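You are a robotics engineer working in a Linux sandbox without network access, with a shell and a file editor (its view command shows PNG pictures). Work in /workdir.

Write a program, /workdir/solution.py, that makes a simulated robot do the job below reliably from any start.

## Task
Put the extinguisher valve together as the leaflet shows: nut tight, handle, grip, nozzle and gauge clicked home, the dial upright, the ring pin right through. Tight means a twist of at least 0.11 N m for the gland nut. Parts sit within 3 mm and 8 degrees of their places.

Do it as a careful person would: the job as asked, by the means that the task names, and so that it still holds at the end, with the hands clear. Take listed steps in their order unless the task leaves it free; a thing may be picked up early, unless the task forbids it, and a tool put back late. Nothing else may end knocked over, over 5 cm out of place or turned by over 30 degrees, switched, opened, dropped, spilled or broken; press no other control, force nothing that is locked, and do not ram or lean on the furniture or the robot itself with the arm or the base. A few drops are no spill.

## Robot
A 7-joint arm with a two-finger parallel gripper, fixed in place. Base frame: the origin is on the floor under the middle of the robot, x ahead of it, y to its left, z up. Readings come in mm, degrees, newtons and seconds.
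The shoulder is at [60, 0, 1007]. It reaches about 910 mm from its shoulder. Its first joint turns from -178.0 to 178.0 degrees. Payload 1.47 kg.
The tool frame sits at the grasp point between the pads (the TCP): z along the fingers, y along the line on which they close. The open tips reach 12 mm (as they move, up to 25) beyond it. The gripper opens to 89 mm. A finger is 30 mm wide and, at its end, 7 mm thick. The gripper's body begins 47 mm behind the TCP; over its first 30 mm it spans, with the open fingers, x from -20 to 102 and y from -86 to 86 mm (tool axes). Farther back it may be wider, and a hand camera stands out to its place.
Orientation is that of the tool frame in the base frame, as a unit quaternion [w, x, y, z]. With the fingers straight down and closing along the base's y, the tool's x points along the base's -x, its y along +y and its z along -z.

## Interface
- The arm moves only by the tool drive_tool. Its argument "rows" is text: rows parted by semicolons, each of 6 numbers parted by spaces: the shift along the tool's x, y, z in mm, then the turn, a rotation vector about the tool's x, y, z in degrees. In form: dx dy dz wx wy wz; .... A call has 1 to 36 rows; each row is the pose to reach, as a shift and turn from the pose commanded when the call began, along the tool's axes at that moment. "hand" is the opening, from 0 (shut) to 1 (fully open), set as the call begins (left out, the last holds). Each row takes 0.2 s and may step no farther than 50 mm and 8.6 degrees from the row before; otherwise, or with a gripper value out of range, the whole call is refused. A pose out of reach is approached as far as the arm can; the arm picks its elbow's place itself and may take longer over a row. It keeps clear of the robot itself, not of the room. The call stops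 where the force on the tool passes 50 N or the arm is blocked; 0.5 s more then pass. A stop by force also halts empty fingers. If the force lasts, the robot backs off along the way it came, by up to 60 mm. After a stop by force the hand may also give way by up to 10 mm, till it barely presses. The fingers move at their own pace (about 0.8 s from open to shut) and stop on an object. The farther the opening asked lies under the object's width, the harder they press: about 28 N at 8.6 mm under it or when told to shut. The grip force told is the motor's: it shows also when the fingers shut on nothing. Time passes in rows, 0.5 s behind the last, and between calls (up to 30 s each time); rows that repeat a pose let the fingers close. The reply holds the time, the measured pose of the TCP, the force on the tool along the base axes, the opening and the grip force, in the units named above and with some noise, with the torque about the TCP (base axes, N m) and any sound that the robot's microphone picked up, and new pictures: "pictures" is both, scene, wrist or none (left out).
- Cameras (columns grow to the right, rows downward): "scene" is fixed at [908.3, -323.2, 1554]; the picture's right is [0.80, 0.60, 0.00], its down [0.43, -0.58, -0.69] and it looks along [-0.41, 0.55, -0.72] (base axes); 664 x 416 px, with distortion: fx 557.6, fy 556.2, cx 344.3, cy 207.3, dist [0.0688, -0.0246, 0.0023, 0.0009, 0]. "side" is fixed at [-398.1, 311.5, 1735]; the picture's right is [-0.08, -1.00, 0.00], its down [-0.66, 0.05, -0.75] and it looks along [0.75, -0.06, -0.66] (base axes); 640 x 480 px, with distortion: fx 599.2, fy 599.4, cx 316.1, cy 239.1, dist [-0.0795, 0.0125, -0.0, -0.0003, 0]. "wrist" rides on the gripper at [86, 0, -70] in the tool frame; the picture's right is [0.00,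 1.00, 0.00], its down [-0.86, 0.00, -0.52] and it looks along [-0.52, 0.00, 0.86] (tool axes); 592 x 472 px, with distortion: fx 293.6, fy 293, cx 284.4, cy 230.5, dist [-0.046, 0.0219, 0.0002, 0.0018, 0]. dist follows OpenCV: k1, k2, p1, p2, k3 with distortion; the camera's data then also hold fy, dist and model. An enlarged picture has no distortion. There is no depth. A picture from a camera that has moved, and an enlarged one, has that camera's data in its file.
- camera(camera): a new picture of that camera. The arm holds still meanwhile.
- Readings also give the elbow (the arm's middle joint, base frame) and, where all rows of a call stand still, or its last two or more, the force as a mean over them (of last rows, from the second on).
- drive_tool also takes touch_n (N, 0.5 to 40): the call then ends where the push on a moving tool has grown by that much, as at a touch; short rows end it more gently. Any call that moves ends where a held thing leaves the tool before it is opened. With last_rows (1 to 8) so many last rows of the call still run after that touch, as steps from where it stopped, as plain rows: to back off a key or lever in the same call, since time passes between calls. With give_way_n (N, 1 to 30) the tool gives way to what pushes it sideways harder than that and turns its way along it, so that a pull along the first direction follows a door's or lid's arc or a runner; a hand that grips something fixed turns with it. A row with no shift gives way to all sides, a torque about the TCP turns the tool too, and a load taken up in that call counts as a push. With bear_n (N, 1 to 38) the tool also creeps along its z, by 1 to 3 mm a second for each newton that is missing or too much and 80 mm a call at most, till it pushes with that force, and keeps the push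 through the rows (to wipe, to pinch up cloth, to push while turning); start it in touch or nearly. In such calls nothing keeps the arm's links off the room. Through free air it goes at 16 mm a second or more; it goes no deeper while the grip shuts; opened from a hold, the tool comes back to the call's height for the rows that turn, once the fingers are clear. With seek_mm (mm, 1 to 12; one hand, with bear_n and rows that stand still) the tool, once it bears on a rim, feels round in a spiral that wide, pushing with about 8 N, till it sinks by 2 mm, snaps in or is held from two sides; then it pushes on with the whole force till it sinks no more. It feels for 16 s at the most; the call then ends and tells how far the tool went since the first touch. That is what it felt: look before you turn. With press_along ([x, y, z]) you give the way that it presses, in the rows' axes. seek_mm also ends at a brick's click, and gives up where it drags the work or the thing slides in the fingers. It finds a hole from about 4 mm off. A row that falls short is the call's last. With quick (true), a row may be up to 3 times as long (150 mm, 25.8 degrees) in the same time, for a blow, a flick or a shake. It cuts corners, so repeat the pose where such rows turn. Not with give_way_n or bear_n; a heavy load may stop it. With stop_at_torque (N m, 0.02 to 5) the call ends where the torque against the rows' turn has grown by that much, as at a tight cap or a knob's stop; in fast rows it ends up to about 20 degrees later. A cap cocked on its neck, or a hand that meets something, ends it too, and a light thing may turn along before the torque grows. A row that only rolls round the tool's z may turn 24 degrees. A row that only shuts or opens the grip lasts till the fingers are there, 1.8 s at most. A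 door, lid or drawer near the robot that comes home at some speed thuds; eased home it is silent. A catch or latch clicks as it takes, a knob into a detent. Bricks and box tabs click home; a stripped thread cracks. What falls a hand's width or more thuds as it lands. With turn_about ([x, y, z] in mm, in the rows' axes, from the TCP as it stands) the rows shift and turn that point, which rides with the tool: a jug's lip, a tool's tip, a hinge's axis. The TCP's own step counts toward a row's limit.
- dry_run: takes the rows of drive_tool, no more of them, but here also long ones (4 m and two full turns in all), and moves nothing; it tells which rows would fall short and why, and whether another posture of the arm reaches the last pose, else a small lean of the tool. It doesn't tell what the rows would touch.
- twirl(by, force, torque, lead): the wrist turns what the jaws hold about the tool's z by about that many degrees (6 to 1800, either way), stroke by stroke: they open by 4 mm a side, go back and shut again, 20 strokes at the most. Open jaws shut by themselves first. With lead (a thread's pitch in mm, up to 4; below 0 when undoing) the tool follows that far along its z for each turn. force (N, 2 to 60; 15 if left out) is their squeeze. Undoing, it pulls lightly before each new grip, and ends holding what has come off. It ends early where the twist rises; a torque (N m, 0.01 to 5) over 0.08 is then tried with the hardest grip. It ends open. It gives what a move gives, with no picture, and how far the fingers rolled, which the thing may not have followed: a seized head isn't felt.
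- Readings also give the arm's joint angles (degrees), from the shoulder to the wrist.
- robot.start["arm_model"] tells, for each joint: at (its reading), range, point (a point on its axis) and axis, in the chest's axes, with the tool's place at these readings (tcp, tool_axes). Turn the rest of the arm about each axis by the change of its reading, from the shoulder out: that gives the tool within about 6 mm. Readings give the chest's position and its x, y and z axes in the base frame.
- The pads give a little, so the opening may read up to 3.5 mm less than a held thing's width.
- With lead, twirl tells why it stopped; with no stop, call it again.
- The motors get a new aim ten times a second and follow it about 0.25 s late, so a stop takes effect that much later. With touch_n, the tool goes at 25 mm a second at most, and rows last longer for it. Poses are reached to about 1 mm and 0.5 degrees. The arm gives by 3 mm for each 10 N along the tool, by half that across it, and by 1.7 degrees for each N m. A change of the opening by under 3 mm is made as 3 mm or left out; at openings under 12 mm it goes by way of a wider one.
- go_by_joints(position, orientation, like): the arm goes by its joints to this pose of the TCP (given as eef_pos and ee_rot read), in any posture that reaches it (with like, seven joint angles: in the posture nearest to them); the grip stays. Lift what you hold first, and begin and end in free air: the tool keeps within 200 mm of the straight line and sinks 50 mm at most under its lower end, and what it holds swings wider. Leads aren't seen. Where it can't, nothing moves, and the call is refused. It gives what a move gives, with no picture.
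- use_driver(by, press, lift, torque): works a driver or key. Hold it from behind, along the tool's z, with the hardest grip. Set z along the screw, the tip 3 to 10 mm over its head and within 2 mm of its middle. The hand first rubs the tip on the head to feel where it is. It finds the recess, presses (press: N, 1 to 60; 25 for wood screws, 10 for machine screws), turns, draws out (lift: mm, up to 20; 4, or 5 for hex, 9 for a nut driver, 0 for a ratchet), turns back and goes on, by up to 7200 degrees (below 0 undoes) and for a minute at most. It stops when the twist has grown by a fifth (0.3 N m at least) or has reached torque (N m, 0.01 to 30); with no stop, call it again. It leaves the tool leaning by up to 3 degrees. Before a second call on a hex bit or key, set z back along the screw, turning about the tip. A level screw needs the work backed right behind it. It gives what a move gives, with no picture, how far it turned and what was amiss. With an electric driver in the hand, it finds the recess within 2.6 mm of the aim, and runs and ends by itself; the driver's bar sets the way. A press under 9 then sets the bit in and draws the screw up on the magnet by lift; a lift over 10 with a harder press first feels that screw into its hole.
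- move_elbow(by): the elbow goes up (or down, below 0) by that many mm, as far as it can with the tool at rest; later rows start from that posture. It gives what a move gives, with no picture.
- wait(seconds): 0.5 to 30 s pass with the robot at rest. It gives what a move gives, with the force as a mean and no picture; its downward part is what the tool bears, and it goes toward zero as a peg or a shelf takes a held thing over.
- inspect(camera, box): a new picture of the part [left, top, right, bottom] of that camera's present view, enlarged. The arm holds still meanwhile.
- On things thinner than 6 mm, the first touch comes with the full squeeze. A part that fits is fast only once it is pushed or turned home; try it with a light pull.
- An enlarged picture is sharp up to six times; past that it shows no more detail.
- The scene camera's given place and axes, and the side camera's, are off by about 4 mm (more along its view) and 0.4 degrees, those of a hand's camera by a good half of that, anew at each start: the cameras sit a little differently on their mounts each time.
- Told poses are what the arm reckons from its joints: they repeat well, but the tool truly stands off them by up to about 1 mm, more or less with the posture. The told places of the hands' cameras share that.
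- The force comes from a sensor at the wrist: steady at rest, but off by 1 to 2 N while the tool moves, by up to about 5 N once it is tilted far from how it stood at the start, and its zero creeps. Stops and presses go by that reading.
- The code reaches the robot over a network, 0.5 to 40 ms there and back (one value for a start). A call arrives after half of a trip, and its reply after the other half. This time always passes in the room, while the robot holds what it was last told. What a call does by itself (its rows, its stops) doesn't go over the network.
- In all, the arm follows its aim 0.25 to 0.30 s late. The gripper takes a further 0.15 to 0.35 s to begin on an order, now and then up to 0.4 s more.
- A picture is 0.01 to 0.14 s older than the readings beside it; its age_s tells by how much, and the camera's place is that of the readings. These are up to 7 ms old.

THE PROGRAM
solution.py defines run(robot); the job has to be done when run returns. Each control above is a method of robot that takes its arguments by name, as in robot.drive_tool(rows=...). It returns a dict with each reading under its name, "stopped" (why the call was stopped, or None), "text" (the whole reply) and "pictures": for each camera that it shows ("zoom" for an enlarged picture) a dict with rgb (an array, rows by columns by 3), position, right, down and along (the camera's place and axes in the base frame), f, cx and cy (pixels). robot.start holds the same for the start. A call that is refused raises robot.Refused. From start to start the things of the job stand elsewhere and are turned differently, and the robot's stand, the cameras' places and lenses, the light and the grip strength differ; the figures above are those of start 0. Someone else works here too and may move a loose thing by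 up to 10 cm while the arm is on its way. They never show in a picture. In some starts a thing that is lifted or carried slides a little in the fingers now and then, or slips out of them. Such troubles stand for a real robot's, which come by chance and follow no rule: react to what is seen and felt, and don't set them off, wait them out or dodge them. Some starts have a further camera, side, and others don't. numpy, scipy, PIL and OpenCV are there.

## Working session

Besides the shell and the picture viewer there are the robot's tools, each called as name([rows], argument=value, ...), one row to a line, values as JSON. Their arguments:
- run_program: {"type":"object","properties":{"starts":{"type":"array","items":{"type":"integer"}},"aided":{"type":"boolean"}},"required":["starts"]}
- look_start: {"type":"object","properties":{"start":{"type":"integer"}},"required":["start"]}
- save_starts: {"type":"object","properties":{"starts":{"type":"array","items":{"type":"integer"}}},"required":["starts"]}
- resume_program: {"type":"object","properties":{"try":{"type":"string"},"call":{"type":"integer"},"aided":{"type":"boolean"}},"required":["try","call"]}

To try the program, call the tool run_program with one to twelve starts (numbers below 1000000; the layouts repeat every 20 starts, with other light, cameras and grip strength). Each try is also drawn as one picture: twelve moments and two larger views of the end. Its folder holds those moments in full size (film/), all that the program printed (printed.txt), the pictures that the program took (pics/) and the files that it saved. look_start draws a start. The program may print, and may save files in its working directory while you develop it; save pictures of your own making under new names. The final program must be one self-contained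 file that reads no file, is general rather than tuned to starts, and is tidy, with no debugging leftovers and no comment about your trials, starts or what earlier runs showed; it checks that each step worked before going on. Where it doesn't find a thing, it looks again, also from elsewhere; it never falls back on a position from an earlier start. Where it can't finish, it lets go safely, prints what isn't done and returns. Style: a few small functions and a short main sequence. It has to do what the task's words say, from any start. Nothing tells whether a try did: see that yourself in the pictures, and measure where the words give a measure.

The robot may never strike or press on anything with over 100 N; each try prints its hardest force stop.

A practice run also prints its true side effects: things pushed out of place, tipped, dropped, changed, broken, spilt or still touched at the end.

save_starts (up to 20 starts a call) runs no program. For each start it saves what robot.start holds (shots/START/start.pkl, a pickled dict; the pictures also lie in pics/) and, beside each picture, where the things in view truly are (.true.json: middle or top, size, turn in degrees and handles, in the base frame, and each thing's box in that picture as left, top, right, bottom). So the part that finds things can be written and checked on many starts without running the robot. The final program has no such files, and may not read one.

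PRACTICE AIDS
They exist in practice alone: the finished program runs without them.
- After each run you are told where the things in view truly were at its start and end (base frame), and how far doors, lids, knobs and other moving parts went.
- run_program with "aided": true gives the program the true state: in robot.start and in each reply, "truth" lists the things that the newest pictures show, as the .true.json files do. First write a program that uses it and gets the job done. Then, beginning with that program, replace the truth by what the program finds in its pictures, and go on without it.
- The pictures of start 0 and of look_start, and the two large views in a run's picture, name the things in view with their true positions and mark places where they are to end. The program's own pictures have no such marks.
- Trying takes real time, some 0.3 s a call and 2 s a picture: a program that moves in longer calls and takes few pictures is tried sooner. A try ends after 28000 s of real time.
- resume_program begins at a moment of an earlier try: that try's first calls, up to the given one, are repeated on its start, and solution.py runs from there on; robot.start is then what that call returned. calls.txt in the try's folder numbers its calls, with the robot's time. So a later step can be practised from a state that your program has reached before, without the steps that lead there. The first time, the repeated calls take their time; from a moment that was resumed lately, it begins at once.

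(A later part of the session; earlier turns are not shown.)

```bash
cd /workdir; cat src/5_parts.py src/6_cell.py src/7_find.py
```

```text
# ---------------------------------------------------------------- the parts

@dataclass(eq=False)
class Holds:
    """Holds on a part that share the direction of the hand."""
    grasp: np.ndarray       # the tool's pose in the part's frame
    shifts: np.ndarray      # from there to each hold, along the tool's axes
    costs: np.ndarray
    width: float
    seats: bool             # firm enough to put the part home with

    def fitted(self, shape):
        """Those of the holds in which nothing but the pads touches the part."""
        hand = hand_shape(self.width + 1.5)
        free = clearances(hand, self.grasp, self.shifts @ self.grasp[:3, :3].T, [(shape, SAME)], 1) > 0
        return replace(self, shifts=self.shifts[free], costs=self.costs[free])


def pinches(patch, close, ahead, width, leans, least, seats=True, cost=0.):
    """Holds whose pads cover at least that share of a patch of the part's middle plane."""
    groups = []
    for lean, side in product(leans, (1, -1)):
        z = apply(turn(close, lean), ahead)
        F = frame(z, side * np.cross(close, z), np.mean(patch, 0))
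        x, _, depth = apply(inv(F), patch).T
        dx, dz = grid(range(-20, 21, 2), np.arange(depth.min() + 1, depth.max() + 6, 1.5)).T[:2, :, None]
        cover = ramp(15 - np.abs(x - dx), .5, 4) * ramp(dz - depth, 0, 4) * (dz - depth < 28)
        off_centre = (cover * (x - dx)).sum(1) / (20 * cover.sum(1) + 1e-6)
        costs, firm = cost + 3 * (1 - cover.mean(1)) + (lean / 45) ** 2 + off_centre ** 2, cover.mean(1) >= least
        groups.append(Holds(F @ shift(-tip_reach(width) * Z), (dx * X + dz * Z)[firm], costs[firm], width, seats))
    return [group for group in groups if len(group.costs)]


def axis_patch(low, high):
    return np.outer(np.linspace(low, high, 12), Z)


@dataclass(eq=False)
class Part:
    name: str
    shape: Shape
    rests: list             # the ways in which it can lie, handiest first
    symmetries: list
    holds: list = ()
    seat: np.ndarray = None     # where the hand brings it, in the valve's frame
    way: np.ndarray = None      # the direction in which it goes there
    lead: float = 0.            # the length of that way
    touch: float = 8.           # the force at which it counts as caught on that way
    sunk: float = None      # its height when it stands in the holder
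    settles: float = 0.     # how far it goes on from there
    clicks: bool = False
    stopovers: list = None      # the ways in which to set it down, if not its rests
    pose: np.ndarray = None
    rest: int = 0
    plan: object = None
    placed: bool = False
    home: bool = False
    guesses: tuple = ()

    def __post_init__(self):
        self.stopovers = self.stopovers or self.rests
        self.rests = [shift(-self.landmark(R)[1] * [1, 1, 0] - bottom(self.shape, R) * Z) @ R for R in self.rests]
        self.holds = [group for group in (group.fitted(self.shape) for group in self.holds) if len(group.costs)]

    def landmark(self, T):
        """Colour and place of a painted point that lies high up and near the middle."""
        points = apply(T, self.shape.painted)
        best = np.argmax(points[:, 2] - .2 * norm((points - points.mean(0))[:, :2]))
        return COLOURS[self.shape.colours[best]], points[best]

    def placements(self, rest, count):
        """A rest at so many turns about the upright, unless they are all alike."""
        return [rest] if len(self.symmetries) > 2 and abs(rest[2, 2]) > .99 else [S @ rest for S in spins(360 / count)]


BONNET = Part("bonnet", bonnet_shape(), [SAME], spins(90))


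def make_parts():
    """The parts in the leaflet's order."""
    round_, steep, flat = spins(15), (0, 15, 30, 38, 45, 52, 60), (60, 70, 80, 90, 105, 120, 135, 150)
    both = sorted({k * a for a in steep for k in (1, -1)})
    tip, sides, dropped = partial(turn, Y), [turn(X, 90), turn(X, -90)], shift(10 * Z) @ turn(Y, 90)
    front, ring = pose(np.column_stack([X, Z, -Y])), 59.5 * Z
    spring = Part("spring", spring_shape(), [SAME, tip(90)], round_ + [shift(24 * Z) @ tip(180) @ S for S in round_],
                  pinches(axis_patch(13, 23.5), Y, -Z, 14, steep, .25)
                  + pinches(axis_patch(4, 20), Y, -Z, 14, (80, 90), .3, False)
                  + pinches(2.5 * around(Z, 6) + 12 * Z, Z, X, 24, (0,), .6, False, 2),
                  shift(94.5 * Z), -Z, 16, 3, sunk=17.8, settles=30.5)
    stem = Part("stem", stem_shape(), [SAME, tip(98)], round_,
                pinches(axis_patch(27, 42), Y, -Z, 8, steep, .15)
                + pinches(axis_patch(10, 16), Y, -Z, 15.8, (80, 90, 100), .5, False),
                shift(79 * Z), -Z, 28, 4, sunk=8.8)
    nut = Part("gland nut", nut_shape(), [SAME, tip(90), tip(180)], round_,
               pinches(axis_patch(3, 15.5), Y, -Z, 27, steep, .4) + pinches(axis_patch(.5, 15.5), Y, -Z, 27, flat, .3, False),
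               shift(94.2 * Z), -Z, 36, 4, settles=5, stopovers=[SAME, tip(90), dropped])
    handle = Part("handle", handle_shape(), [SAME, *sides, tip(211), tip(180), tip(90)], [SAME],
                  pinches([(x, 0, z) for x in (-6, 2, 10) for z in range(28, 51, 4)], Y, -Z, 37.6, both, .6)
                  + pinches([(x, 0, z) for x in (-6, 2, 10) for z in range(4, 51, 8)], Y, -X, 37.6, both, .25, False, 2)
                  + [g for k in (1, -1) for z, leans in ((24, (35, 42, 48, 54, 70, 90)), (3, (110, 125, 135, 145)))
                     for g in pinches(axis_patch(z, z + 21) + (2, 17.3 * k, 0), X, -Z, 45.7, -k * np.array(leans), .4, False)],
                  shift(77 * Z), -Z, 54, clicks=True)
    grip = Part("grip", grip_shape(), [SAME, *sides, tip(175)], [SAME],
                pinches([(x, 0, z) for x in range(-20, 5, 4) for z in (11, 13, 15)], Y, -Z, 27.8, both, .3)
                + pinches([(x, 0, z) for x in range(-8, 8, 4) for z in (4, 8, 12)], Y, -X, 27.8, both, .3, False, 2)
                + [g for k in (1, -1) for g in pinches(grid(range(-38, -13, 4), (7 * k, 11 * k), 8), Z, -k * Y, 15.8,
                                                       (-30, 0, 30), .4, False, 2)],
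                shift([20, 0, 124]), -Z, 16, clicks=True, stopovers=[SAME, turn(X, 42), turn(X, -42), tip(-65), *sides, tip(175)])
    pin = Part("ring pin", pin_shape(), [turn(X, 90)], spins(180),
               pinches(ring + 12.8 * around(Y, 20), Y, -Z, 4, both, .4)
               + [g for k in (1, -1) for g in pinches([ring], X, k * Y, 28.6, (-15, 0, 15), .2, cost=2)],
               shift([-11.9, 25.4, 119]) @ front, Y, 51, 6, sunk=3)
    gauge = Part("gauge", gauge_shape(), [SAME, *(tip(a) @ S for a in (90, 47) for S in spins(90)), tip(180)], [SAME],
                 [g for S in round_ for g in pinches(axis_patch(12, 23), S[:3, 1], -Z, 30, steep, .55)]
                 + [g for S in spins(30) for g in pinches(axis_patch(10.5, 23), S[:3, 1], -Z, 30, flat[3:], .35, False)],
                 shift([0, -19.2, 60]) @ front, Y, 17, sunk=9.6, clicks=True, stopovers=[SAME, tip(90), dropped])
    nozzle = Part("nozzle", nozzle_shape(), [tip(85.7), tip(180)], round_,
                  pinches(axis_patch(32, 41), Y, -Z, 19.4, (45, 60, 70, 80, 86, 95), .4)
                  + pinches(axis_patch(51, 55), Y, -Z, 23, steep[2:] + flat[1:4], .8, False)
                  + pinches(axis_patch(10, 19), Y, Z, 16, steep[2:] + flat[1:4], .3, False)
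                  + pinches(2.5 * around(Z, 6) + 27.6 * Z, Z, X, 55.2, (0,), .6, False, 2),
                  shift([21, 0, 60]) @ tip(90), -X, 17, sunk=8.8, clicks=True)
    return [spring, stem, nut, handle, grip, pin, gauge, nozzle]
# ---------------------------------------------------------------- moving among the things

BENCH_HEIGHT = 750.


def between(T, U, count):
    way = twist(inv(T) @ U)
    return [T @ nudge(way * k / count) for k in range(1, count + 1)]


class Cell(Arm):
    """The arm together with what is known of the bench around it."""

    def __init__(self, robot):
        self.valve = shift(BENCH_HEIGHT * Z)
        self.fixtures, self.strangers, self.outline, self.parts = [], [], None, make_parts()
        self.held, self.in_hand = None, SAME
        super().__init__(robot)

    def call(self, control, **arguments):
        reply = super().call(control, **arguments)
        if self.held and self.opening < 1.5:
            part, self.held, self.aim = self.held, None, self.T
            part.pose = None
            raise Trouble(f"the {part.name} slipped out of the fingers")
        return reply

    @property
    def carried(self):
        return self.T @ self.in_hand

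    @property
    def table(self):
        return self.valve[2, 3]

    def on_bench(self, points, margin):
        return (points[:, :2] @ self.outline[:, :2].T + self.outline[:, 2]).max(1) < -margin

    def things(self, *without):
        placed = [(p.shape, p.pose) for p in self.parts if p.pose is not None and p not in (self.held, *without)]
        return self.fixtures + self.strangers + placed

    def screened(self, views):
        """The views, with the valve marked as hiding what lies behind it."""
        for view in views:
            view.screens += [(UPRIGHT, self.valve)] + [(p.shape, p.pose) for p in self.parts if p.home]
        return views

    def moving(self, T):
        return [(hand_shape(round(self.opening)), T)] + ([(self.held.shape, T @ self.in_hand)] if self.held else [])

    def lowest(self, T):
        return min(bottom(*thing) for thing in self.moving(T)) - self.table

    def gap(self, T, within):
        return min(clearance(*thing, self.things(), within) for thing in self.moving(T))

    def raised(self, T, q, height):
        """A pose and posture above T at the given height, drawn in or pushed out as far as the reach needs."""
        rise, inward = height - self.lowest(T), unit((self.chain.shoulder - T[:3, 3]) * [1, 1, 0])
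        if rise <= 0:
            return T, q
        goals = [shift(rise * Z + pull * inward) @ T for pull in (0, 30, -40, 70, -80, 120, 190)]
        postures, reached = self.chain.solve(goals, q)
        least = self.gap(T, 8) - 1.5
        for i in np.argsort(np.isinf(self.chain.strain(postures, self.table)), kind="stable"):
            if reached[i] and all(self.gap(U, 8) > least for U in between(T, goals[i], 8)):
                return goals[i], postures[i]
        return None

    def travel(self, T, q, **guard):
        """Go up, over by the joints and down to pose T in posture q, as low as is safe."""
        self.aim = self.T
        for height in (105, 150, 200, 260, 340):
            start, end = self.raised(self.aim, self.q, height), self.raised(T, q, height)
            if not (start and end):
                continue
            postures = np.linspace(start[1], end[1], 25)
            poses = self.chain.forward(postures)[0]
            least = min(self.gap(start[0], 30) - 8, self.gap(end[0], 30) - 8)
            if all(self.lowest(U) > 85 and self.gap(U, 30) > max(least, 3) for U in poses):
                break
        else:
            raise Trouble("no free way was found")
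        if start[0] is not self.aim:
            self.glide(start[0])
        hops = int(np.clip(np.ceil(np.abs(start[1] - end[1])[:6].max() / 70), 1, 4))
        for k in range(24 // hops, 24, 24 // hops):
            self.swing(poses[k], postures[k])
        self.swing(*end)
        if end[0] is not T:
            self.glide(T, **guard)

    def glide(self, T, **guard):
        if not self.line(T, 30, **guard) or norm(self.T[:3, 3] - T[:3, 3]) > 5:
            self.aim = self.T
            raise Trouble("the hand was held up on its way")

    def look(self, point, radius, side=0, elevation=55, distance=200, subject=None):
        """A picture of the point from about `side` degrees off the direction in which the robot stands."""
        toward = self.chain.shoulder - point
        azimuth = np.degrees(np.arctan2(toward[1], toward[0])) + side
        changes = np.array(list(product((0, -25, 25, -50, 50), (0, -14, 14, 28), range(0, 360, 45))))
        ways = [heading(azimuth + a, min(elevation + e, 88)) for a, e, _ in changes]
        goals = [frame(-way, np.cross(Z, way), point + distance * way) @ turn(Z, roll) @ inv(CAMERA @ self.mount)
                 for way, roll in zip(ways, changes[:, 2])]
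        postures, strain = self.chain.postures(goals, self.table)
        cost = strain + (changes[:, 0] / 25) ** 2 + (changes[:, 1] / 18) ** 2 + norm(postures - self.q) / 150
        for shape, U in self.things(subject) if subject else ():
            cost += 4 * shape.hides(apply(inv(U), point + distance * np.array(ways)), apply(inv(U), point), -4)
        for i in np.argsort(cost)[:np.isfinite(cost).sum()]:
            if self.lowest(goals[i]) > 50 and self.gap(goals[i], 25) >= 25:
                with suppress(Trouble):
                    self.travel(goals[i], postures[i])
                    return self.picture(point, radius)
        if distance > 450:
            raise Trouble("no place to look from was found")
        return self.look(point, radius, side, elevation, distance + 70, subject)


# ---------------------------------------------------------------- finding the things

WORK_PLACE = grid(range(-345, 440, 3), range(-230, 210, 3))


def sight_valve(cell, view):
    """Placements of the valve's jig at the blue patches of a picture, as (score, pose)."""
    mask = cv2.morphologyEx((view.colours()[0] > .5).astype(np.uint8), cv2.MORPH_CLOSE, np.ones((5, 5)))
    _, _, sizes, centres = cv2.connectedComponentsWithStats(mask)
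    found = []
    for size, centre in zip(sizes[1:, 4], centres[1:]):
        spot = view.on_plane(centre, cell.table + 10) - 10 * Z
        area = size * (norm(spot - view.eye) / view.f) ** 2 / max(.2, unit(view.eye - spot)[2])
        if 1500 < area < 20000 and norm((spot - cell.chain.shoulder)[:2]) < 1000:
            facing = [S for S in spins(10) if S[:3, 1] @ (spot - cell.chain.shoulder) > 0]
            found += search(BODY, facing, spot + grid(*[range(-24, 25, 3)] * 2), [view], 4, 1)
    return found


def valve_sightings(cell):
    """Likely poses of the valve: from the fixed cameras first, then from the wrist on a round over the bench."""
    fixed = [View(p) for name, p in cell.robot.start["pictures"].items() if name != "wrist"]
    rounds = ([cell.look((cell.chain.shoulder + 520 * heading(a)) * [1, 1, 0] + cell.table * Z, 600, 0, 65, 500)]
              for a in (15, -35, 65, -80, 110))
    for views in chain([fixed], rounds):
        found = sorted((f for view in views for f in sight_valve(cell, view)), key=lambda f: -f[0])
        yield from (T for score, T in found[:2] if score > .55)


def find_valve(cell):
    """Find the valve body, and measure on it how the wrist camera sits on its mount."""
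    for T in valve_sightings(cell):
        cell.fixtures = [(BODY, T), (LEAFLET, T @ shift(150 * Y))]
        views = [cell.look(apply(T, 45 * Z), 110, 0, 70, 320)]
        pixels = views[0].rgb.reshape(-1, 3)
        cell.wood = views[0].wood = np.median(pixels[pixels[:, 0] > 1.2 * pixels[:, 2]], 0)
        turns = [pose(T[:3, :3]) @ turn(Z, a) for a in range(-12, 13, 3)]
        T = search(BODY, turns, T[:3, 3] + grid(*[range(-20, 21, 2)] * 2), views, 2.5, 1)[0][1]
        views += [cell.look(apply(T, 50 * Z), 80, *way) for way in ((-75, 45, 230), (0, 80, 210), (75, 45, 230), (0, 42, 220))]
        T, score = fit(BODY, T, views, (6, 6, 10, .02, .02, 4), mount_play=(3, 3, 5, .4, .4, .4),
                       reaches=(6, 5, 4, 3, 2.5, 2, 1.5, 1.2, .8, .6, .5))
        if score > .35:
            cell.valve, cell.mount = T, inv(views[0].told) @ views[0].T
            cell.fixtures = [(BODY, T), (LEAFLET, T @ shift(150 * Y))]
            return
    raise Lost("the valve body was not found")


def survey(cell, side):
    """Pictures of the whole work place, from two directions."""
    tiles = apply(cell.valve, grid((-200, 30, 260), (-105, 80)))
    return cell.screened([cell.look(tile, 150, side + k, 58, 400) for k in (-35, 35) for tile in tiles])


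def coloured(views, colour, points):
    """For each point, the share of the pictures that show the colour there."""
    votes, count = np.zeros(len(points)), np.zeros(len(points))
    for view in views:
        seen = view.read(view.clear, points)
        votes += seen * view.read(view.evidence(5)[BINS + COLOURS.index(colour)], points) / 100
        count += seen
    return votes / np.maximum(count, 1)


def find_fixtures(cell, views):
    """The leaflet, the parts' holder and the outline of the bench."""
    area, facing = apply(cell.valve, WORK_PLACE), pose(cell.valve[:3, :3])
    spots = apply(cell.valve, grid(range(-150, 151, 5), range(125, 230, 4)))
    spots = spots[(coloured(views, "bright", spots + apply(facing, (0, 4, 9))) > .5)
                  & (coloured(views, "wood", spots - apply(facing, 9 * Y)) > .5)]
    leaflet = search(LEAFLET, [facing @ turn(Z, a) for a in np.arange(-21, 21, 1.2)], spots, views, 4, 1)
    spots = area[coloured(views, "dark", area + 18 * Z) > .5]
    spots = spots[np.mean([coloured(views, "dark", spots + 18 * Z + 48 * d) for d in around(Z, 12)], 0) > .75]
    holder = search(HOLDER, spins(3, 180), spots, views, 3.5, 1)
    if leaflet and leaflet[0][0] > .45:
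        cell.fixtures[1] = LEAFLET, leaflet[0][1]
    if holder and holder[0][0] > .45:
        cell.fixtures[2:] = [(HOLDER, fit(HOLDER, holder[0][1], views, (4, 4, .2, 0, 0, 3), reaches=(4, 3, 2, 1.5, 1))[0])]
    cell.outline = ConvexHull(area[coloured(views, "wood", area) > .9][:, :2]).equations


def floor_spots(cell):
    """Points of the work place, each at the height of what is there to lie on."""
    spots = apply(cell.valve, WORK_PLACE)
    spots = spots[cell.on_bench(spots, -10)]
    for shape, T in cell.fixtures:
        covered = shape.contains(apply(inv(T), spots + 6 * Z))
        if shape is LEAFLET:
            spots = spots[~covered]
        else:
            spots[covered, 2] += 17.8 if shape is HOLDER else 9.8
    return spots


@dataclass(eq=False)
class Sighting:
    part: Part
    pose: np.ndarray
    rest: int
    score: float
    doubt: float            # how unusual it is to lie like that

    @property
    def middle(self):
        return apply(self.pose, self.part.shape.middle)

    def overlaps(self, other):
        return clearance(self.part.shape, self.pose, [(other.part.shape, other.pose)], 0) < -1.5 or norm(self.middle - other.middle) < 8


def ranked(sightings):
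    return sorted((f for f in sightings if f.score > .4), key=lambda f: -f.score)


def refine(cell, sighting, views, slack, loose=False):
    """The sighting fitted closely and rated. A loose fit lets the part lean."""
    play = (3, 3, 3, 6, 6, 6) if loose else (3, 3, .6, 0, 0, 8)
    T, score = matched(sighting.part.shape, sighting.pose, views, play, cell.fixtures[2:], slack=slack)
    return replace(sighting, pose=T, score=score - sighting.doubt - .04 * loose)


def trials(cell, part, views, floor):
    """The ways in which a part may lie, as (number of the rest, pose, spots where its colour shows)."""
    sockets = [s for shape, T in cell.fixtures if shape is HOLDER and part.sunk for s in apply(T, SOCKETS)]
    for socket in sockets:
        if norm((floor - socket)[:, :2]).min(initial=9) < 5:
            yield 0, SAME, socket + grid((-2, 0, 2), (-2, 0, 2), part.sunk)
    for number, rest in enumerate(part.rests):
        colour, landmark = part.landmark(rest)
        yield number, rest, floor[coloured(views, colour, floor + landmark) > .5]


def sightings(cell, part, views, slack, floor, enough):
    """Distinct likely placements of a part, best first. Rarer rests are tried only while none scores `enough`."""
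    found = []
    for number, rest, spots in trials(cell, part, views, floor):
        for score, T in search(part.shape, part.placements(rest, max(16, int(part.shape.radius))), spots, views, slack):
            if score > .4 and (rest is SAME or clearance(part.shape, T, cell.fixtures, 0) > -4.5):
                perched = rest is not SAME and bottom(part.shape, T) > cell.table + 5
                found.append(refine(cell, Sighting(part, T, number, score, .03 * min(number, 2) + .08 * perched), views, slack))
        if any(f.score > enough for f in found):
            break
    found = ranked(found + [refine(cell, f, views, slack, True) for f in ranked(found)[:2]])
    return [f for i, f in enumerate(found) if not any(f.overlaps(better) for better in found[:i])]


def recognise(cell, views, slack, floor, wanted=None):
    """Sightings of all loose things, best first. One that shares its place with another loses by it."""
    found = []
    for part in [BONNET, *(p for p in cell.parts[::-1] if not p.home)]:
        found += sightings(cell, part, views, slack, floor, 1 if part is wanted else .7)
        for f in found:
            if f.part is part and f.score > .75 and not wanted:
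                floor = floor[~part.shape.contains(apply(inv(f.pose), floor * [1, 1, 0] + f.middle * Z))]
    rivals = [max((g.score for g in found if g is not f and g.overlaps(f)), default=0) for f in found]
    return ranked(replace(f, score=f.score - .2 * ramp(rival - f.score, -.1, .2)) for f, rival in zip(found, rivals))


def take_stock(cell, side):
    """Survey the bench and note where each thing is most likely to be."""
    views = survey(cell, side)
    find_fixtures(cell, views)
    found = recognise(cell, views, 3, floor_spots(cell))
    cell.strangers = [(BONNET.shape, f.pose) for f in found if f.part is BONNET and f.score > .6]
    for part in cell.parts:
        if not part.home:
            part.guesses = [f for f in found if f.part is part][:3]
            part.pose = part.guesses[0].pose if part.guesses else None


def examine(cell, part, T):
    """Look closely at where the part should be, and take over its exact pose if it is there."""
    middle, radius = apply(T, part.shape.middle), part.shape.radius
    views = [cell.look(middle, 1.15 * radius + 22, side, 52, 190 + radius, part) for side in (-50, 50)]
    cell.fixtures[2:] = [(HOLDER, fit(HOLDER, U, views, (1, 1, .1, 0, 0, .5), cell.things()[3:])[0]) for _, U in cell.fixtures[2:]]
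    floor = floor_spots(cell)
    floor = floor[norm((floor - middle)[:, :2]) < radius + 20]
    found = [f for f in recognise(cell, cell.screened(views), 2.4, floor, part) if f.part is part and f.score > .55]
    if found:
        part.pose, part.rest = found[0].pose, found[0].rest
    return bool(found)


def locate(cell, part):
    """Find the part exactly; if it is not where it was last seen, survey the bench again from other sides."""
    if part.pose is not None and examine(cell, part, part.pose):
        return
    for side in (0, 40, -40):
        take_stock(cell, side)
        if any(examine(cell, part, guess.pose) for guess in part.guesses):
            return
    part.pose = None
    raise Lost(f"the {part.name} was not found")
```

```bash
cd /workdir; cat src/8_plan.py src/9_job.py; cat dev/x_log.py dev/x_note.py dev/build.sh dev/show.sh dev/calls.sh
```

```text
# ---------------------------------------------------------------- choosing holds

MARGIN = 9      # how much wider than a part the fingers open


@dataclass(eq=False)
class Plan:
    """One hold, with the part's pose and the arm's posture where it is taken and where it is brought."""
    cost: float
    group: Holds
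    grasp: np.ndarray
    poses: list
    postures: list
    seating: bool


class Site:
    """How easily each of a part's holds can be had while the part is at some pose."""

    def __init__(self, cell, part, T):
        self.cell, self.part, self.rated = cell, part, {}
        self.floor = min(cell.table, bottom(part.shape, T))
        self.poses = np.array([T @ S for S in part.symmetries])
        goals = np.array([self.poses @ group.grasp for group in part.holds])
        self.strain, self.postures = np.full(goals.shape[:2], np.inf), np.zeros((*goals.shape[:2], 7))
        downward = goals[..., 2, 2] < .1
        if downward.any():
            self.postures[downward], self.strain[downward] = cell.chain.postures(goals[downward], cell.table)

    def rate(self, number):
        """Costs of a group's holds for each of the part's equivalent poses."""
        if number not in self.rated:
            group, strain = self.part.holds[number], self.strain[number]
            costs = self.rated[number] = np.full((len(strain), len(group.costs)), np.inf)
            for i in np.argsort(strain):
                T = self.poses[i] @ group.grasp
                moves = group.shifts @ T[:3, :3].T
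                low = bottom(hand_shape(group.width), T) + moves[:, 2] - self.floor
                if strain[i] < costs.min() + 1 and low.max() > 0:
                    gaps = clearances(hand_shape(group.width, MARGIN), T, moves, self.cell.things(self.part), 8)
                    crowding = 4 * ramp(low, 3, 0) + 5 * ramp(gaps, 3, .3) + ramp(gaps, 8, 3)
                    costs[i] = np.where((low > 0) & (gaps > .3), strain[i] + crowding, np.inf)
        return self.rated[number]


def best_hold(here, there, seating):
    """The cheapest Plan that takes the part from one site to the other, or None."""
    groups, best = here.part.holds, None
    bounds = here.strain.min(1) + there.strain.min(1) + [g.costs.min() if g.seats or not seating else np.inf for g in groups]
    for n in np.argsort(bounds):
        if bounds[n] >= (best.cost if best else np.inf):
            break
        costs = groups[n].costs + here.rate(n).min(0) + there.rate(n).min(0)
        k = costs.argmin()
        if costs[k] < (best.cost if best else np.inf):
            ends = [(site, site.rate(n)[:, k].argmin()) for site in (here, there)]
            best = Plan(costs[k], groups[n], groups[n].grasp @ shift(groups[n].shifts[k]),
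                        [site.poses[i] for site, i in ends], [site.postures[n, i] for site, i in ends], seating)
    return best


def free_spots(cell, part):
    """Places on the bench to set the part down at: the roomiest within easy reach first."""
    spots = apply(cell.valve, grid(range(-260, 281, 20), range(-180, 141, 20)))
    spots = spots[cell.on_bench(spots, part.shape.radius + 12)]
    clouds = [apply(T, shape.cloud[::4]) for shape, T in cell.things(part)]
    room = np.min([norm(spots[:, None, :2] - cloud[:, :2]).min(1) for cloud in clouds], 0) - part.shape.radius
    cost = ((norm((spots - cell.chain.shoulder)[:, :2]) - 520) / 110) ** 2 + 4 * ramp(room, 80, 0)
    floor, chosen = floor_spots(cell), []
    for i in np.argsort(cost):
        level = floor[norm(floor - spots[i]).argmin()]
        if room[i] > 5 and norm(level - spots[i]) < 4 and all(norm(spots[i] - other) > 90 for other in chosen):
            chosen.append(spots[i])
    return chosen[:2]


def stopover_sites(cell, part, T, spots):
    for spot, U in product(spots, part.placements(T, 12)):
        foot = apply(U, part.shape.middle) * [1, 1, 0] + bottom(part.shape, pose(U[:3, :3])) * Z
        yield Site(cell, part, shift(spot - foot) @ U)


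def cheapest(site, goals):
    """The best Plan from a site to one of the goals, its cost including the way on from there; or None."""
    plans = [(best_hold(site, goal, onward == 0), onward) for goal, onward in goals]
    return min((replace(p, cost=p.cost + onward) for p, onward in plans if p), key=lambda p: p.cost, default=None)


def best_stopover(cell, part, here, seat):
    """A Plan that sets the part down so that it can be taken better; or None."""
    spots, known = free_spots(cell, part), [(seat, 0)]
    for T in part.stopovers:
        sites = list(stopover_sites(cell, part, T, spots))
        onward = [cheapest(site, known) for site in sites]
        goals = sorted(((site, 3 + (p.cost if p else 30)) for site, p in zip(sites, onward)), key=lambda g: g[1])
        plan = cheapest(here, goals)
        if plan:
            return plan
        known += goals[:4]


def choose_plan(cell, part):
    """Straight to the seat if that is handy, else by way of the bench. A dial has to be read from above first."""
    here, seat = Site(cell, part, part.pose), Site(cell, part, cell.valve @ part.seat)
    plans = [best_hold(here, seat, True)] if part.name != "gauge" or part.pose[2, 2] > .9 else [None]
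    if not plans[0] or plans[0].cost > 9:
        plans.append(best_stopover(cell, part, here, seat))
    if not any(plans):
        raise Trouble(f"no hold on the {part.name} was found")
    return min(filter(None, plans), key=lambda p: p.cost)


# ---------------------------------------------------------------- handling

def go_near(cell, T, q, offset):
    """Travel to the pose that lies by an offset beside T, in the posture akin to q."""
    near = shift(offset) @ T
    postures, reached = cell.chain.solve([near], q)
    if not reached[0]:
        raise Trouble("the way to a hold is out of reach")
    cell.travel(near, postures[0], touch_n=8)


def take(cell, part):
    """Grip the part as planned, after a last look, and lift it."""
    plan, width = part.plan, part.plan.group.width
    T = plan.poses[0] @ plan.grasp
    cell.fingers(width + MARGIN)
    go_near(cell, T, plan.postures[0], -45 * T[:3, 2])
    view = cell.picture(apply(plan.poses[0], part.shape.middle), part.shape.radius + 15)
    seen, score = matched(part.shape, plan.poses[0], [view], (1.2, 1.2, .5, .3, .3, 1.5), cell.things(part))
    note("pregrasp", part, seen, score, plan.poses[0])
    if score < .42:
        raise Trouble(f"the {part.name} is no longer where it was")
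    T = seen @ plan.grasp
    cell.home_in(T @ shift(-30 * Z))
    if cell.advance(T[:3, 2], 30, touch_n=4) > 3:
        raise Trouble(f"the fingers met something at the {part.name}")
    cell.fingers(0)
    if not max(2, width - 3.5) < cell.opening < width + 2.5:
        cell.fingers(width + MARGIN)
        raise Trouble(f"the {part.name} was not gripped properly")
    cell.held, cell.in_hand = part, inv(plan.grasp @ nudge(twist(inv(T) @ cell.T) * [1, 0, 1, 0, 1, 0]))
    cell.advance(Z, 25)


def let_go(cell):
    """Open the fingers a little and draw them back."""
    cell.held.pose, cell.held = cell.carried, None
    cell.line(cell.T, opening=cell.opening + MARGIN)
    cell.advance(cell.T[:3, 2], -40)


def measure_hold(cell, view):
    """Find how the held part sits between the pads now: it may have slid on the way."""
    part, pads, found = cell.held, cell.T @ shift(15 * Z), []
    for aside, tilt in product((0, -4, 4, -8, 8), (0, -7, 7)):
        slide = pads @ nudge(np.r_[aside * CAMERA[:3, 1], 0, tilt, 0]) @ inv(pads)
        T, score = matched(part.shape, slide @ cell.carried, [view], (1.5, .3, 1.5, .7, 3, .7), cell.things(), pads)
        found.append((score - .05 * ramp(norm(twist(inv(cell.carried) @ T)), 2, 6), T))
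    score, T = max(found, key=lambda f: f[0])
    note("inhand", part, T, score, cell.carried)
    cell.in_hand = inv(cell.T) @ T


def set_down(cell, goal, posture):
    """Put the held part on the bench or into the holder, in that pose."""
    shape = cell.held.shape
    go_near(cell, goal @ inv(cell.in_hand), posture, 22 * Z)
    measure_hold(cell, cell.picture(apply(cell.carried, shape.middle), shape.radius + 15))
    cell.home_in(shift(20 * Z) @ goal @ inv(cell.in_hand))
    if cell.advance(-Z, 22, touch_n=2.5) > 7:
        raise Trouble(f"the {cell.held.name} met something as it was set down")
    let_go(cell)


def recover(cell):
    """Put back what is held, and get the hand clear of everything."""
    with suppress(Trouble):
        if cell.held:
            set_down(cell, cell.held.plan.poses[0], cell.held.plan.postures[0])
    with suppress(Trouble):
        if cell.held:
            cell.advance(-Z, cell.lowest(cell.T), touch_n=3)
            let_go(cell)
        elif min(cell.gap(cell.T, 15), cell.lowest(cell.T)) < 15:
            cell.line(cell.T @ shift(-35 * Z), 15, 1)


# ---------------------------------------------------------------- assembling

def line_up(cell, part, way):
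    """Line the held part up before its seat by sight. Returns its pose at the seat."""
    before, goal = shift(-part.lead * way), part.plan.poses[1]
    cell.line(before @ goal @ inv(cell.in_hand), 15, 1)
    view = cell.picture((apply(cell.carried, part.shape.middle) + apply(cell.valve, 70 * Z)) / 2, 70)
    measure_hold(cell, view)
    valve = fit(BODY, cell.valve, [view], (1, 1, 1, .2, .2, .3), cell.things()[1:] + cell.moving(cell.T)[1:])[0]
    note("host", None, valve, 0, cell.valve)
    goal = valve @ inv(cell.valve) @ goal
    if clearance(hand_shape(round(cell.opening)), goal @ inv(cell.in_hand), cell.things(), 1) < -1:
        raise Trouble(f"the {part.name} has slid too far in the fingers")
    cell.home_in(before @ goal @ inv(cell.in_hand))
    return goal


def slide_in(cell, part, goal, way):
    """Move the held part to its seat, feeling for the opening where it catches, and click it in."""
    def left():
        return (goal - cell.carried)[:3, 3] @ way

    idle, cell.clicked = cell.force, False
    for seeks in range(3):
        if seeks:
            cell.seek(way)
        cell.advance(way, left() + min(part.settles, 6.5), touch_n=part.touch)
        note("left %.1f" % left())
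        if left() < (4.5 if part.clicks else 2):
            if part.clicks:
                cell.press(way, left() + 3, 40, idle)
                note("pressed %.1f" % left())
            return True
    cell.advance(way, left() - part.lead)
    return False


def insert(cell, part):
    way = cell.valve[:3, :3] @ part.way
    go_near(cell, part.plan.poses[1] @ inv(cell.in_hand), part.plan.postures[1], -part.lead * way)
    if not any(slide_in(cell, part, line_up(cell, part, way), way) for _ in range(2)):
        raise Trouble(f"the {part.name} did not go in")
    part.placed = True
    let_go(cell)


def push_home(cell, part):
    """Press on the back of a placed part with the finger tips."""
    way, goal, opening = cell.valve[:3, :3] @ part.way, part.plan.poses[1], max(0, part.plan.group.width - 10)
    hand = pose((goal @ part.plan.grasp)[:3, :3])
    leading_edge = apply(hand, (np.clip(150 * way @ hand[:3, 0], -15, 15), 0, tip_reach(opening)))
    T = shift(apply(goal, part.shape.cloud[:, 2].max() * Z) - leading_edge) @ hand
    cell.fingers(opening)
    go_near(cell, T, part.plan.postures[1], -20 * way)
    cell.home_in(shift(-20 * way) @ T)
    idle = cell.force
    left = cell.advance(way, 20, touch_n=4)
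    note("tips at %.1f" % left)
    cell.press(way, left + 3 * part.clicks, 43 if part.clicks else 8, idle)
    cell.advance(way, -15)


def tighten(cell):
    """Grip the placed nut from above and screw it down until the twist rises."""
    goals = [cell.valve @ shift((98 + tip_reach(27)) * Z) @ turn(X, 180) @ S for S in spins(30)]
    postures, strain = cell.chain.postures(goals, cell.table)
    best = np.argmin(strain + (postures[:, 6] / 150) ** 2)
    cell.fingers(38)
    go_near(cell, goals[best], postures[best], 35 * Z)
    cell.home_in(shift(30 * Z) @ goals[best])
    if cell.advance(-Z, 30, touch_n=4) > 3:
        raise Trouble("the fingers met something at the nut")
    tight = any("torque" in str(cell.call("twirl", by=720, force=20, torque=.2, lead=1.5)["stopped"]) for _ in range(3))
    cell.aim = cell.T
    cell.advance(Z, 45)
    if not tight:
        raise Trouble("the nut did not get tight")


def home_pose(cell, part):
    return shift(part.settles * cell.valve[:3, :3] @ part.way) @ part.plan.poses[1]


def check_seat(cell, part):
    """Look whether the part is at its seat at all, and return whether it is right home there."""
    home, hidden = home_pose(cell, part), part.settles > 20
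    middle, way = apply(home, part.shape.middle), cell.valve[:3, :3] @ part.way
    sides = [(0, 88)] if hidden else [(-50, 35), (50, 35)]
    views = [cell.look(middle, part.shape.radius + 40, *side, 220) for side in sides]
    others = [] if hidden else cell.things(part)
    fits = [matched(part.shape, shift(-out * way) @ home, views, (2, 2, 2, 3, 3, 3), others) for out in (0, 4, 8)]
    T, score = max(fits, key=lambda f: f[1] - .03 * ramp(norm((f[0] - home)[:3, 3]), 2, 4))
    note("final", part, T, score, home)
    part.placed = score > .45
    part.pose = T if part.placed else None
    return part.placed and norm(apply(T, part.shape.middle) - middle) < 2.5 and norm(twist(inv(home) @ T)[3:]) < 6


def advance_part(cell, part):
    """Bring the part one stage nearer to being home."""
    if part.plan and part.plan.seating and part.pose is None:
        cell.clicked = False
        check_seat(cell, part)
    if not part.placed:
        locate(cell, part)
        part.plan = choose_plan(cell, part)
        note("plan")
        take(cell, part)
        if not part.plan.seating:
            return set_down(cell, part.plan.poses[1], part.plan.postures[1])
        insert(cell, part)
    if part.name == "gland nut":
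        tighten(cell)
    elif part.clicks and not cell.clicked:
        push_home(cell, part)
    if part.clicks and not cell.clicked:
        raise Trouble(f"the {part.name} did not click")
    if not check_seat(cell, part):
        if part.placed and part.name != "gland nut":
            push_home(cell, part)
        raise Trouble(f"the {part.name} is not in its place")
    part.pose, part.home = home_pose(cell, part), True


def install(cell, part):
    """Work on one part until it is home, putting right what goes wrong."""
    troubles = 0
    for _ in range(12):
        try:
            advance_part(cell, part)
        except Lost:
            raise
        except Trouble as trouble:
            print(f"{trouble}; trying again")
            recover(cell)
            troubles += 1
            if part.plan:
                part.plan.group.costs = part.plan.group.costs + 1
            if troubles % 3 == 0 and not part.placed:
                take_stock(cell, 25 * (-1) ** troubles)
        if part.home:
            return
    raise Lost(f"the {part.name} could not be fitted")


def run(robot):
    cell = Cell(robot)
    parked = cell.T, cell.q
    try:
        find_valve(cell)
        take_stock(cell, 0)
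        for part in cell.parts:
            install(cell, part)
    except Trouble as trouble:
        print(f"Stopped: {trouble}. Not done: {', '.join(p.name for p in cell.parts if not p.home)}.")
        recover(cell)
    with suppress(Trouble):
        cell.travel(*parked)

import pickle, time
np.set_printoptions(precision=2, suppress=True, linewidth=200)
LOG = open('log.txt', 'w')
def log(*a): LOG.write(' '.join(map(str, a)) + '\n'); LOG.flush()
TRUTH, PICS, T0 = {}, [], time.time()
KNOWN = ('stopped', 'text', 'time_s', 'eef_pos', 'ee_rot', 'force', 'torque', 'gripper_width', 'grip_force', 'joint angles', 'elbow', 'chest position', 'chest axes', 'truth', 'pictures', "heard", "joints allow a turn about the tool's z of", "mean force")
_call = Arm.call
NCALL = [0]
def _logged(self, control, **k):
    try: r = _call(self, control, **k); NCALL[0] += 1
    except Trouble as e:
        log("  REFUSED %d" % NCALL[0], e, "from q", self.q, {a: np.round(b, 2) for a, b in k.items() if a != "rows"}); raise
    for t in r.get("truth", []): TRUTH[t["name"] + (str([round(c / 20) for c in t["centre"][:2]]) if t["name"].startswith("tap") else "")] = t
    if "gripper_width" in r:
        V = getattr(self, "valve", SAME)
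        log("    %d [%s] t=%.1f r=%d" % (NCALL[0], control[:5], r["time_s"], time.time() - T0), apply(inv(V), r["eef_pos"]), "w", r["gripper_width"], "F", V[:3, :3].T @ self.force, r.get("heard", ""), (r["stopped"] or "")[:60], [(k, r[k]) for k in r if k not in KNOWN and not k.startswith("stopped")] or "")
    elif control == "inspect":
        p = dict(r["pictures"]["zoom"]); ok, p["rgb"] = cv2.imencode(".png", p["rgb"])
        pickle.dump(dict(picture=p, hand=self.T, opening=self.opening, mount=self.mount, q=self.q, truth=r.get("truth"), valve=getattr(self, "valve", None)), open("v_%03d.pkl" % len(PICS), "wb"))
        log("    %d [picture %d]" % (NCALL[0], len(PICS))); PICS.append(1)
    return r
Arm.call = _logged
def truth_of(part):
    return [v for k, v in TRUTH.items() if part.name.split()[-1] in k and not k.startswith('tap')][0]
NOTES = []
def note(what, part=None, T=None, score=0, before=None):
    cell = CELL[0]
    if what == "plan":
        p = [p for p in cell.parts if not p.home][0]; pl = p.plan
        return log("PLAN", p.name, "rest", p.rest, "SEAT" if pl.seating else "STOPOVER", "%.1f" % pl.cost, "w", pl.group.width, "tilts", [int(angle((U @ pl.grasp)[:3, 2], -Z)) for U in pl.poses], "at", apply(inv(cell.valve), apply(p.pose, p.shape.middle)).round(0), "call", NCALL[0])
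    if T is None: return log("  " + what, "clicked" * cell.clicked, "call", NCALL[0])
    V = pose(cell.valve[:3, :3]); mid = part.shape.middle if part else 70 * Z
    d = apply(T, mid) - apply(before, mid); s = "  %s %s p%d %.2f moved %s turn %s" % (what, part.name.split()[-1] if part else "", len(PICS) - 1, score, apply(inv(V), d).round(1), twist(inv(before) @ T)[3:].round(1))
    t = None
    if part and TRUTH:
        with suppress(IndexError):
            t = truth_of(part); e = np.array(t["centre"]) - apply(T, mid); s += " err %s tilt %s/%.0f" % (apply(inv(V), e).round(1), t.get("tilt"), angle(T[:3, 2], Z))
    log(s)
    names = {id(BODY): "BODY", id(LEAFLET): "LEAFLET", id(HOLDER): "HOLDER", id(BONNET.shape): "BONNET", **{id(p.shape): i for i, p in enumerate(cell.parts)}}
    NOTES.append(dict(what=what, part=part and cell.parts.index(part), T=T, before=before, score=score, pic=len(PICS) - 1, truth=t, hand=cell.T, wood=cell.wood, valve=cell.valve, things=[(names[id(s)], U) for s, U in cell.things(part)]))
    pickle.dump(NOTES, open("notes.pkl", "wb"))
CELL = []
def save(cell, tag):
    pickle.dump(dict(valve=cell.valve, mount=cell.mount, wood=cell.wood, outline=cell.outline, fixtures=[T for _, T in cell.fixtures], strangers=[T for _, T in cell.strangers],
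        parts=[(p.pose, p.rest, p.home, p.placed, p.plan and dict(vars(p.plan), group=p.holds.index(p.plan.group))) for p in cell.parts], start={k: v for k, v in cell.start.items() if k != "pictures"}, held=cell.parts.index(cell.held) if cell.held else None, in_hand=cell.in_hand, aim=cell.aim), open("c_%d.pkl" % NCALL[0], "wb"))
    log("CHECKPOINT", tag, NCALL[0])
def restore(robot, path):
    I = pickle.load(open(path, "rb")); now = robot.start; robot.start = dict(I["start"], **{k: v for k, v in now.items() if k != "pictures"}); robot.start["pictures"] = {}
    NCALL[0] = int(path.split("_")[-1][:-4])
    cell = Cell(robot); cell.start = I["start"]
    for k in "valve mount wood outline in_hand aim".split(): setattr(cell, k, I[k])
    cell.fixtures = list(zip((BODY, LEAFLET, HOLDER), I["fixtures"])); cell.strangers = [(BONNET.shape, T) for T in I["strangers"]]
    for p, (p.pose, p.rest, p.home, p.placed, pl) in zip(cell.parts, I["parts"]):
        p.plan = pl and Plan(**dict(pl, group=p.holds[pl["group"]]))
    cell.held = None if I["held"] is None else cell.parts[I["held"]]
    return cell
_init = Cell.__init__
def _cell(self, robot): CELL.append(self); self.start = robot.start; _init(self, robot)
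Cell.__init__ = _cell
_advance = advance_part
def advance_part(cell, part): save(cell, part.name); _advance(cell, part)
_print = print
def print(*a): log("PRINT", *a, "call", NCALL[0]); _print(*a)
_run = run
def run(robot):
    import traceback, resource
    try: _run(robot)
    except Exception: log("CRASH", traceback.format_exc()[-900:])
    log("END calls", NCALL[0], "real %d s" % (time.time() - T0), "cpu %d s" % time.process_time(), "rss", resource.getrusage(0).ru_maxrss // 1000, "home", "".join("01"[p.home] for p in CELL[0].parts))
#!/bin/bash
# usage: build.sh [extra dev files...]  -> solution.py ; dev/lib.py is the importable copy without extras
cd /workdir; cat src/*.py > dev/lib.py; cat dev/lib.py "$@" > solution.py; python3 -m py_compile solution.py
#!/bin/bash
# show.sh RUN [START] : the notes of a run
for d in /workdir/runs/$(printf %03d $1)_start${2:-*}; do echo "== $(basename $d)"; grep -v '^    [0-9]\|^CHECK' $d/log.txt | cut -c1-${W:-170} | sed 's/  */ /g'; done
#!/bin/bash
# calls.sh RUN START FROM TO
awk -v a=$3 -v b=$4 '/^    [0-9]/{n=$1} n>=a&&n<=b' /workdir/runs/$(printf %03d $1)_start$2/log.txt | grep -v '^CHECK' | sed 's/ r=[0-9]*//; s/  */ /g; s/the force on the tool changed.*/TOUCH/' | cut -c1-${W:-170}
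```

```bash
cd /workdir; cat dev/tools.py; cat dev/ed.py; ls dev; ls runs; du -sh runs; df -h /workdir | tail -1
```

```text
import numpy as np, cv2, pickle, glob, json, os, sys
np.set_printoptions(precision=2, suppress=True, linewidth=160)
def ray(p,u,v):
    if 'dist' in p:
        K=np.array([[p['f'],0,p['cx']],[0,p.get('fy',p['f']),p['cy']],[0,0,1]])
        x,y=cv2.undistortPoints(np.array([[[u,v]]],float),K,np.array(p['dist'],float))[0,0]
    else: x,y=(u-p['cx'])/p['f'],(v-p['cy'])/p.get('fy',p['f'])
    d=np.array(p['right'])*x+np.array(p['down'])*y+np.array(p['along']); return np.array(p['position'],float),d/np.linalg.norm(d)
def onz(p,u,v,z):
    o,d=ray(p,u,v); return o+d*(z-o[2])/d[2]
def tri(obs):
    A=np.zeros((3,3));b=np.zeros(3);R=[]
    for p,u,v in obs:
        o,d=ray(p,u,v);M=np.eye(3)-np.outer(d,d);A+=M;b+=M@o;R.append((M,o))
    X=np.linalg.solve(A,b);return X,[round(float(np.linalg.norm(M@(X-o))),2) for M,o in R]
def load(run,name):
    f=glob.glob(f'/workdir/runs/{run}*/**/s_{name}.pkl',recursive=True); return pickle.load(open(f[0],'rb'))
def sheet(ims,out,cols=2,size=None,names=None,gamma=1.0):
    g=[]
    for i,x in enumerate(ims):
        im=(x['rgb'] if isinstance(x,dict) else x)[:,:,::-1].copy()
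        if gamma!=1: im=(255*(im/255.)**gamma).astype(np.uint8)
        if size is None: size=im.shape[1::-1]
        if im.shape[1::-1]!=tuple(size): im=cv2.resize(im,size,interpolation=cv2.INTER_AREA)
        n=names[i] if names else (x.get('name','') if isinstance(x,dict) else '')
        cv2.putText(im,str(n),(4,16),0,0.55,(0,255,255),1); g.append(im)
    while len(g)%cols: g.append(g[0]*0)
    cv2.imwrite(out,np.vstack([np.hstack(g[i:i+cols]) for i in range(0,len(g),cols)]))
def rundir(run): return glob.glob(f'/workdir/runs/{int(run):03d}_*')[0]
def raw(run,i):
    d=pickle.load(open(f'{rundir(run)}/v_{i:03d}.pkl','rb')); d['picture']['rgb']=cv2.imdecode(d['picture']['rgb'],1); return d
def getview(run,i,mount=None,wood=None):
    import lib
    d=raw(run,i); v=lib.View(d['picture'],d['mount'] if mount is None else mount,[(lib.hand_shape(round(d['opening'])),d['hand'])],wood); v.raw=d; return v
def draw(view,things,colour=(0,255,0),im=None,scale=1):
    import lib
    if im is None: im=cv2.resize(view.rgb,None,fx=scale,fy=scale,interpolation=cv2.INTER_CUBIC)
    for shape,T in things:
        p,_=lib.visible_edges(shape,T,view)
        for u,v in (view.project(p)[0]+.5)*scale-.5:
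            if 0<=u<im.shape[1]-1 and 0<=v<im.shape[0]-1: im[int(round(v)),int(round(u))]=colour
    return im
def rundir(run):
    if isinstance(run,tuple): return f'/workdir/runs/{run[0]:03d}_start{run[1]}'
    return glob.glob(f'/workdir/runs/{int(run):03d}_*')[0]
def S(i): return (15 if i<10 else 16,i)
def info(i): return pickle.load(open(rundir(S(i))+'/s_all.pkl','rb'))
class FakeRobot:
    class Refused(Exception): pass
    def __init__(s,i): s.start=pickle.load(open(f'/workdir/shots/{i%20}/start.pkl','rb'))
    def camera(s,camera): return {'pictures':s.start['pictures']}
def offline(i):
    import lib
    I=info(i);cell=lib.Cell(FakeRobot(i));cell.valve,cell.mount=I['valve'],I['mount']
    px=getview(S(i),0).rgb.reshape(-1,3);cell.wood=np.median(px[px[:,0]>1.2*px[:,2]],0)
    cell.fixtures=[(lib.BODY,cell.valve),(lib.LEAFLET,cell.valve@lib.shift(150*lib.Y))]
    return cell,cell.screened([getview(S(i),k,None,cell.wood) for k in range(5,17)]),I['truth']
def notes(run): return pickle.load(open(rundir(run)+'/notes.pkl','rb'))
_P=[]
def parts():
    import lib
    if not _P: _P.extend(lib.make_parts())
    return _P
def things_of(n):
    import lib
    return [(parts()[k].shape if isinstance(k,int) else lib.BONNET.shape if k=='BONNET' else getattr(lib,k),U) for k,U in n['things']]
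def crop(view,shape,poses,size=400,gamma=.7,margin=1.25):
    import lib
    cols=[(0,255,0),(255,0,255),(0,255,255)]
    uv=view.project(lib.apply(poses[0],shape.cloud))[0];c=(uv.min(0)+uv.max(0))/2;h=max((uv.max(0)-uv.min(0)).max()/2*margin,40);k=size/2/h
    im=cv2.warpAffine(view.rgb,np.array([[k,0,size/2-k*c[0]],[0,k,size/2-k*c[1]]]),(size,size),flags=cv2.INTER_CUBIC);im=(255*(im/255.)**gamma).astype(np.uint8)
    for T,col in zip(poses,cols):
        p,_=lib.visible_edges(shape,T,view);p=p[view.sees(p)]
        for u,v in (view.project(p)[0]-c)*k+size/2: cv2.circle(im,(int(round(u)),int(round(v))),1,col,-1)
    return im
def sub(f,a,b,n=1):
    import glob
    f=glob.glob('/workdir/src/%s*'%f)[0] if len(str(f))<3 else f
    s=open(f).read(); assert s.count(a)>=1,(f,a); open(f,'w').write(s.replace(a,b) if n==0 else s.replace(a,b,n))
def cut(f,a,b,new):
    import glob
    f=glob.glob('/workdir/src/%s*'%f)[0] if len(str(f))<3 else f
    s=open(f).read(); i=s.index(a); j=s.index(b,i+1) if b else len(s); open(f,'w').write(s[:i]+new+s[j:])
base0.py
body.pkl
body2.pkl
build.sh
calls.sh
e1.py
e10.py
e11.py
e12.py
e2.py
e3.py
e4.py
e5.py
e6.py
e7.py
e8.py
e9.py
ed.py
ex.py
g1.py
k1.py
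kin1.py
lib.py
m1.py
m2.py
m3.py
m4.py
m5.py
mock.py
py
show.sh
t1.py
t10.py
t11.py
t12.py
t2.py
t3.py
t4.py
t5.py
t6.py
t7.py
t8.py
t9.py
tools.py
vis0.py
x_common.py
x_log.py
x_note.py
002_start1
003_start2
004_start2
005_start2
006_start2
007_start2
008_start2
009_start2
010_start2
011_start2
012_start2
013_start2
014_start0
015_start0
015_start1
015_start2
015_start3
015_start4
015_start5
015_start6
015_start7
015_start8
015_start9
016_start10
016_start11
016_start12
016_start13
016_start14
016_start15
016_start16
016_start17
016_start18
016_start19
017_start21
017_start23
017_start24
017_start27
017_start28
017_start32
017_start33
017_start34
017_start36
017_start39
018_start23
018_start24
018_start28
018_start33
018_start34
018_start36
019_start2
019_start5
020_start2
020_start5
021_start5
022_start0
022_start2
022_start5
022_start9
023_start0
023_start2
023_start5
1.7G	runs
/dev/vda        252G  3.3G   78G   4% /
```

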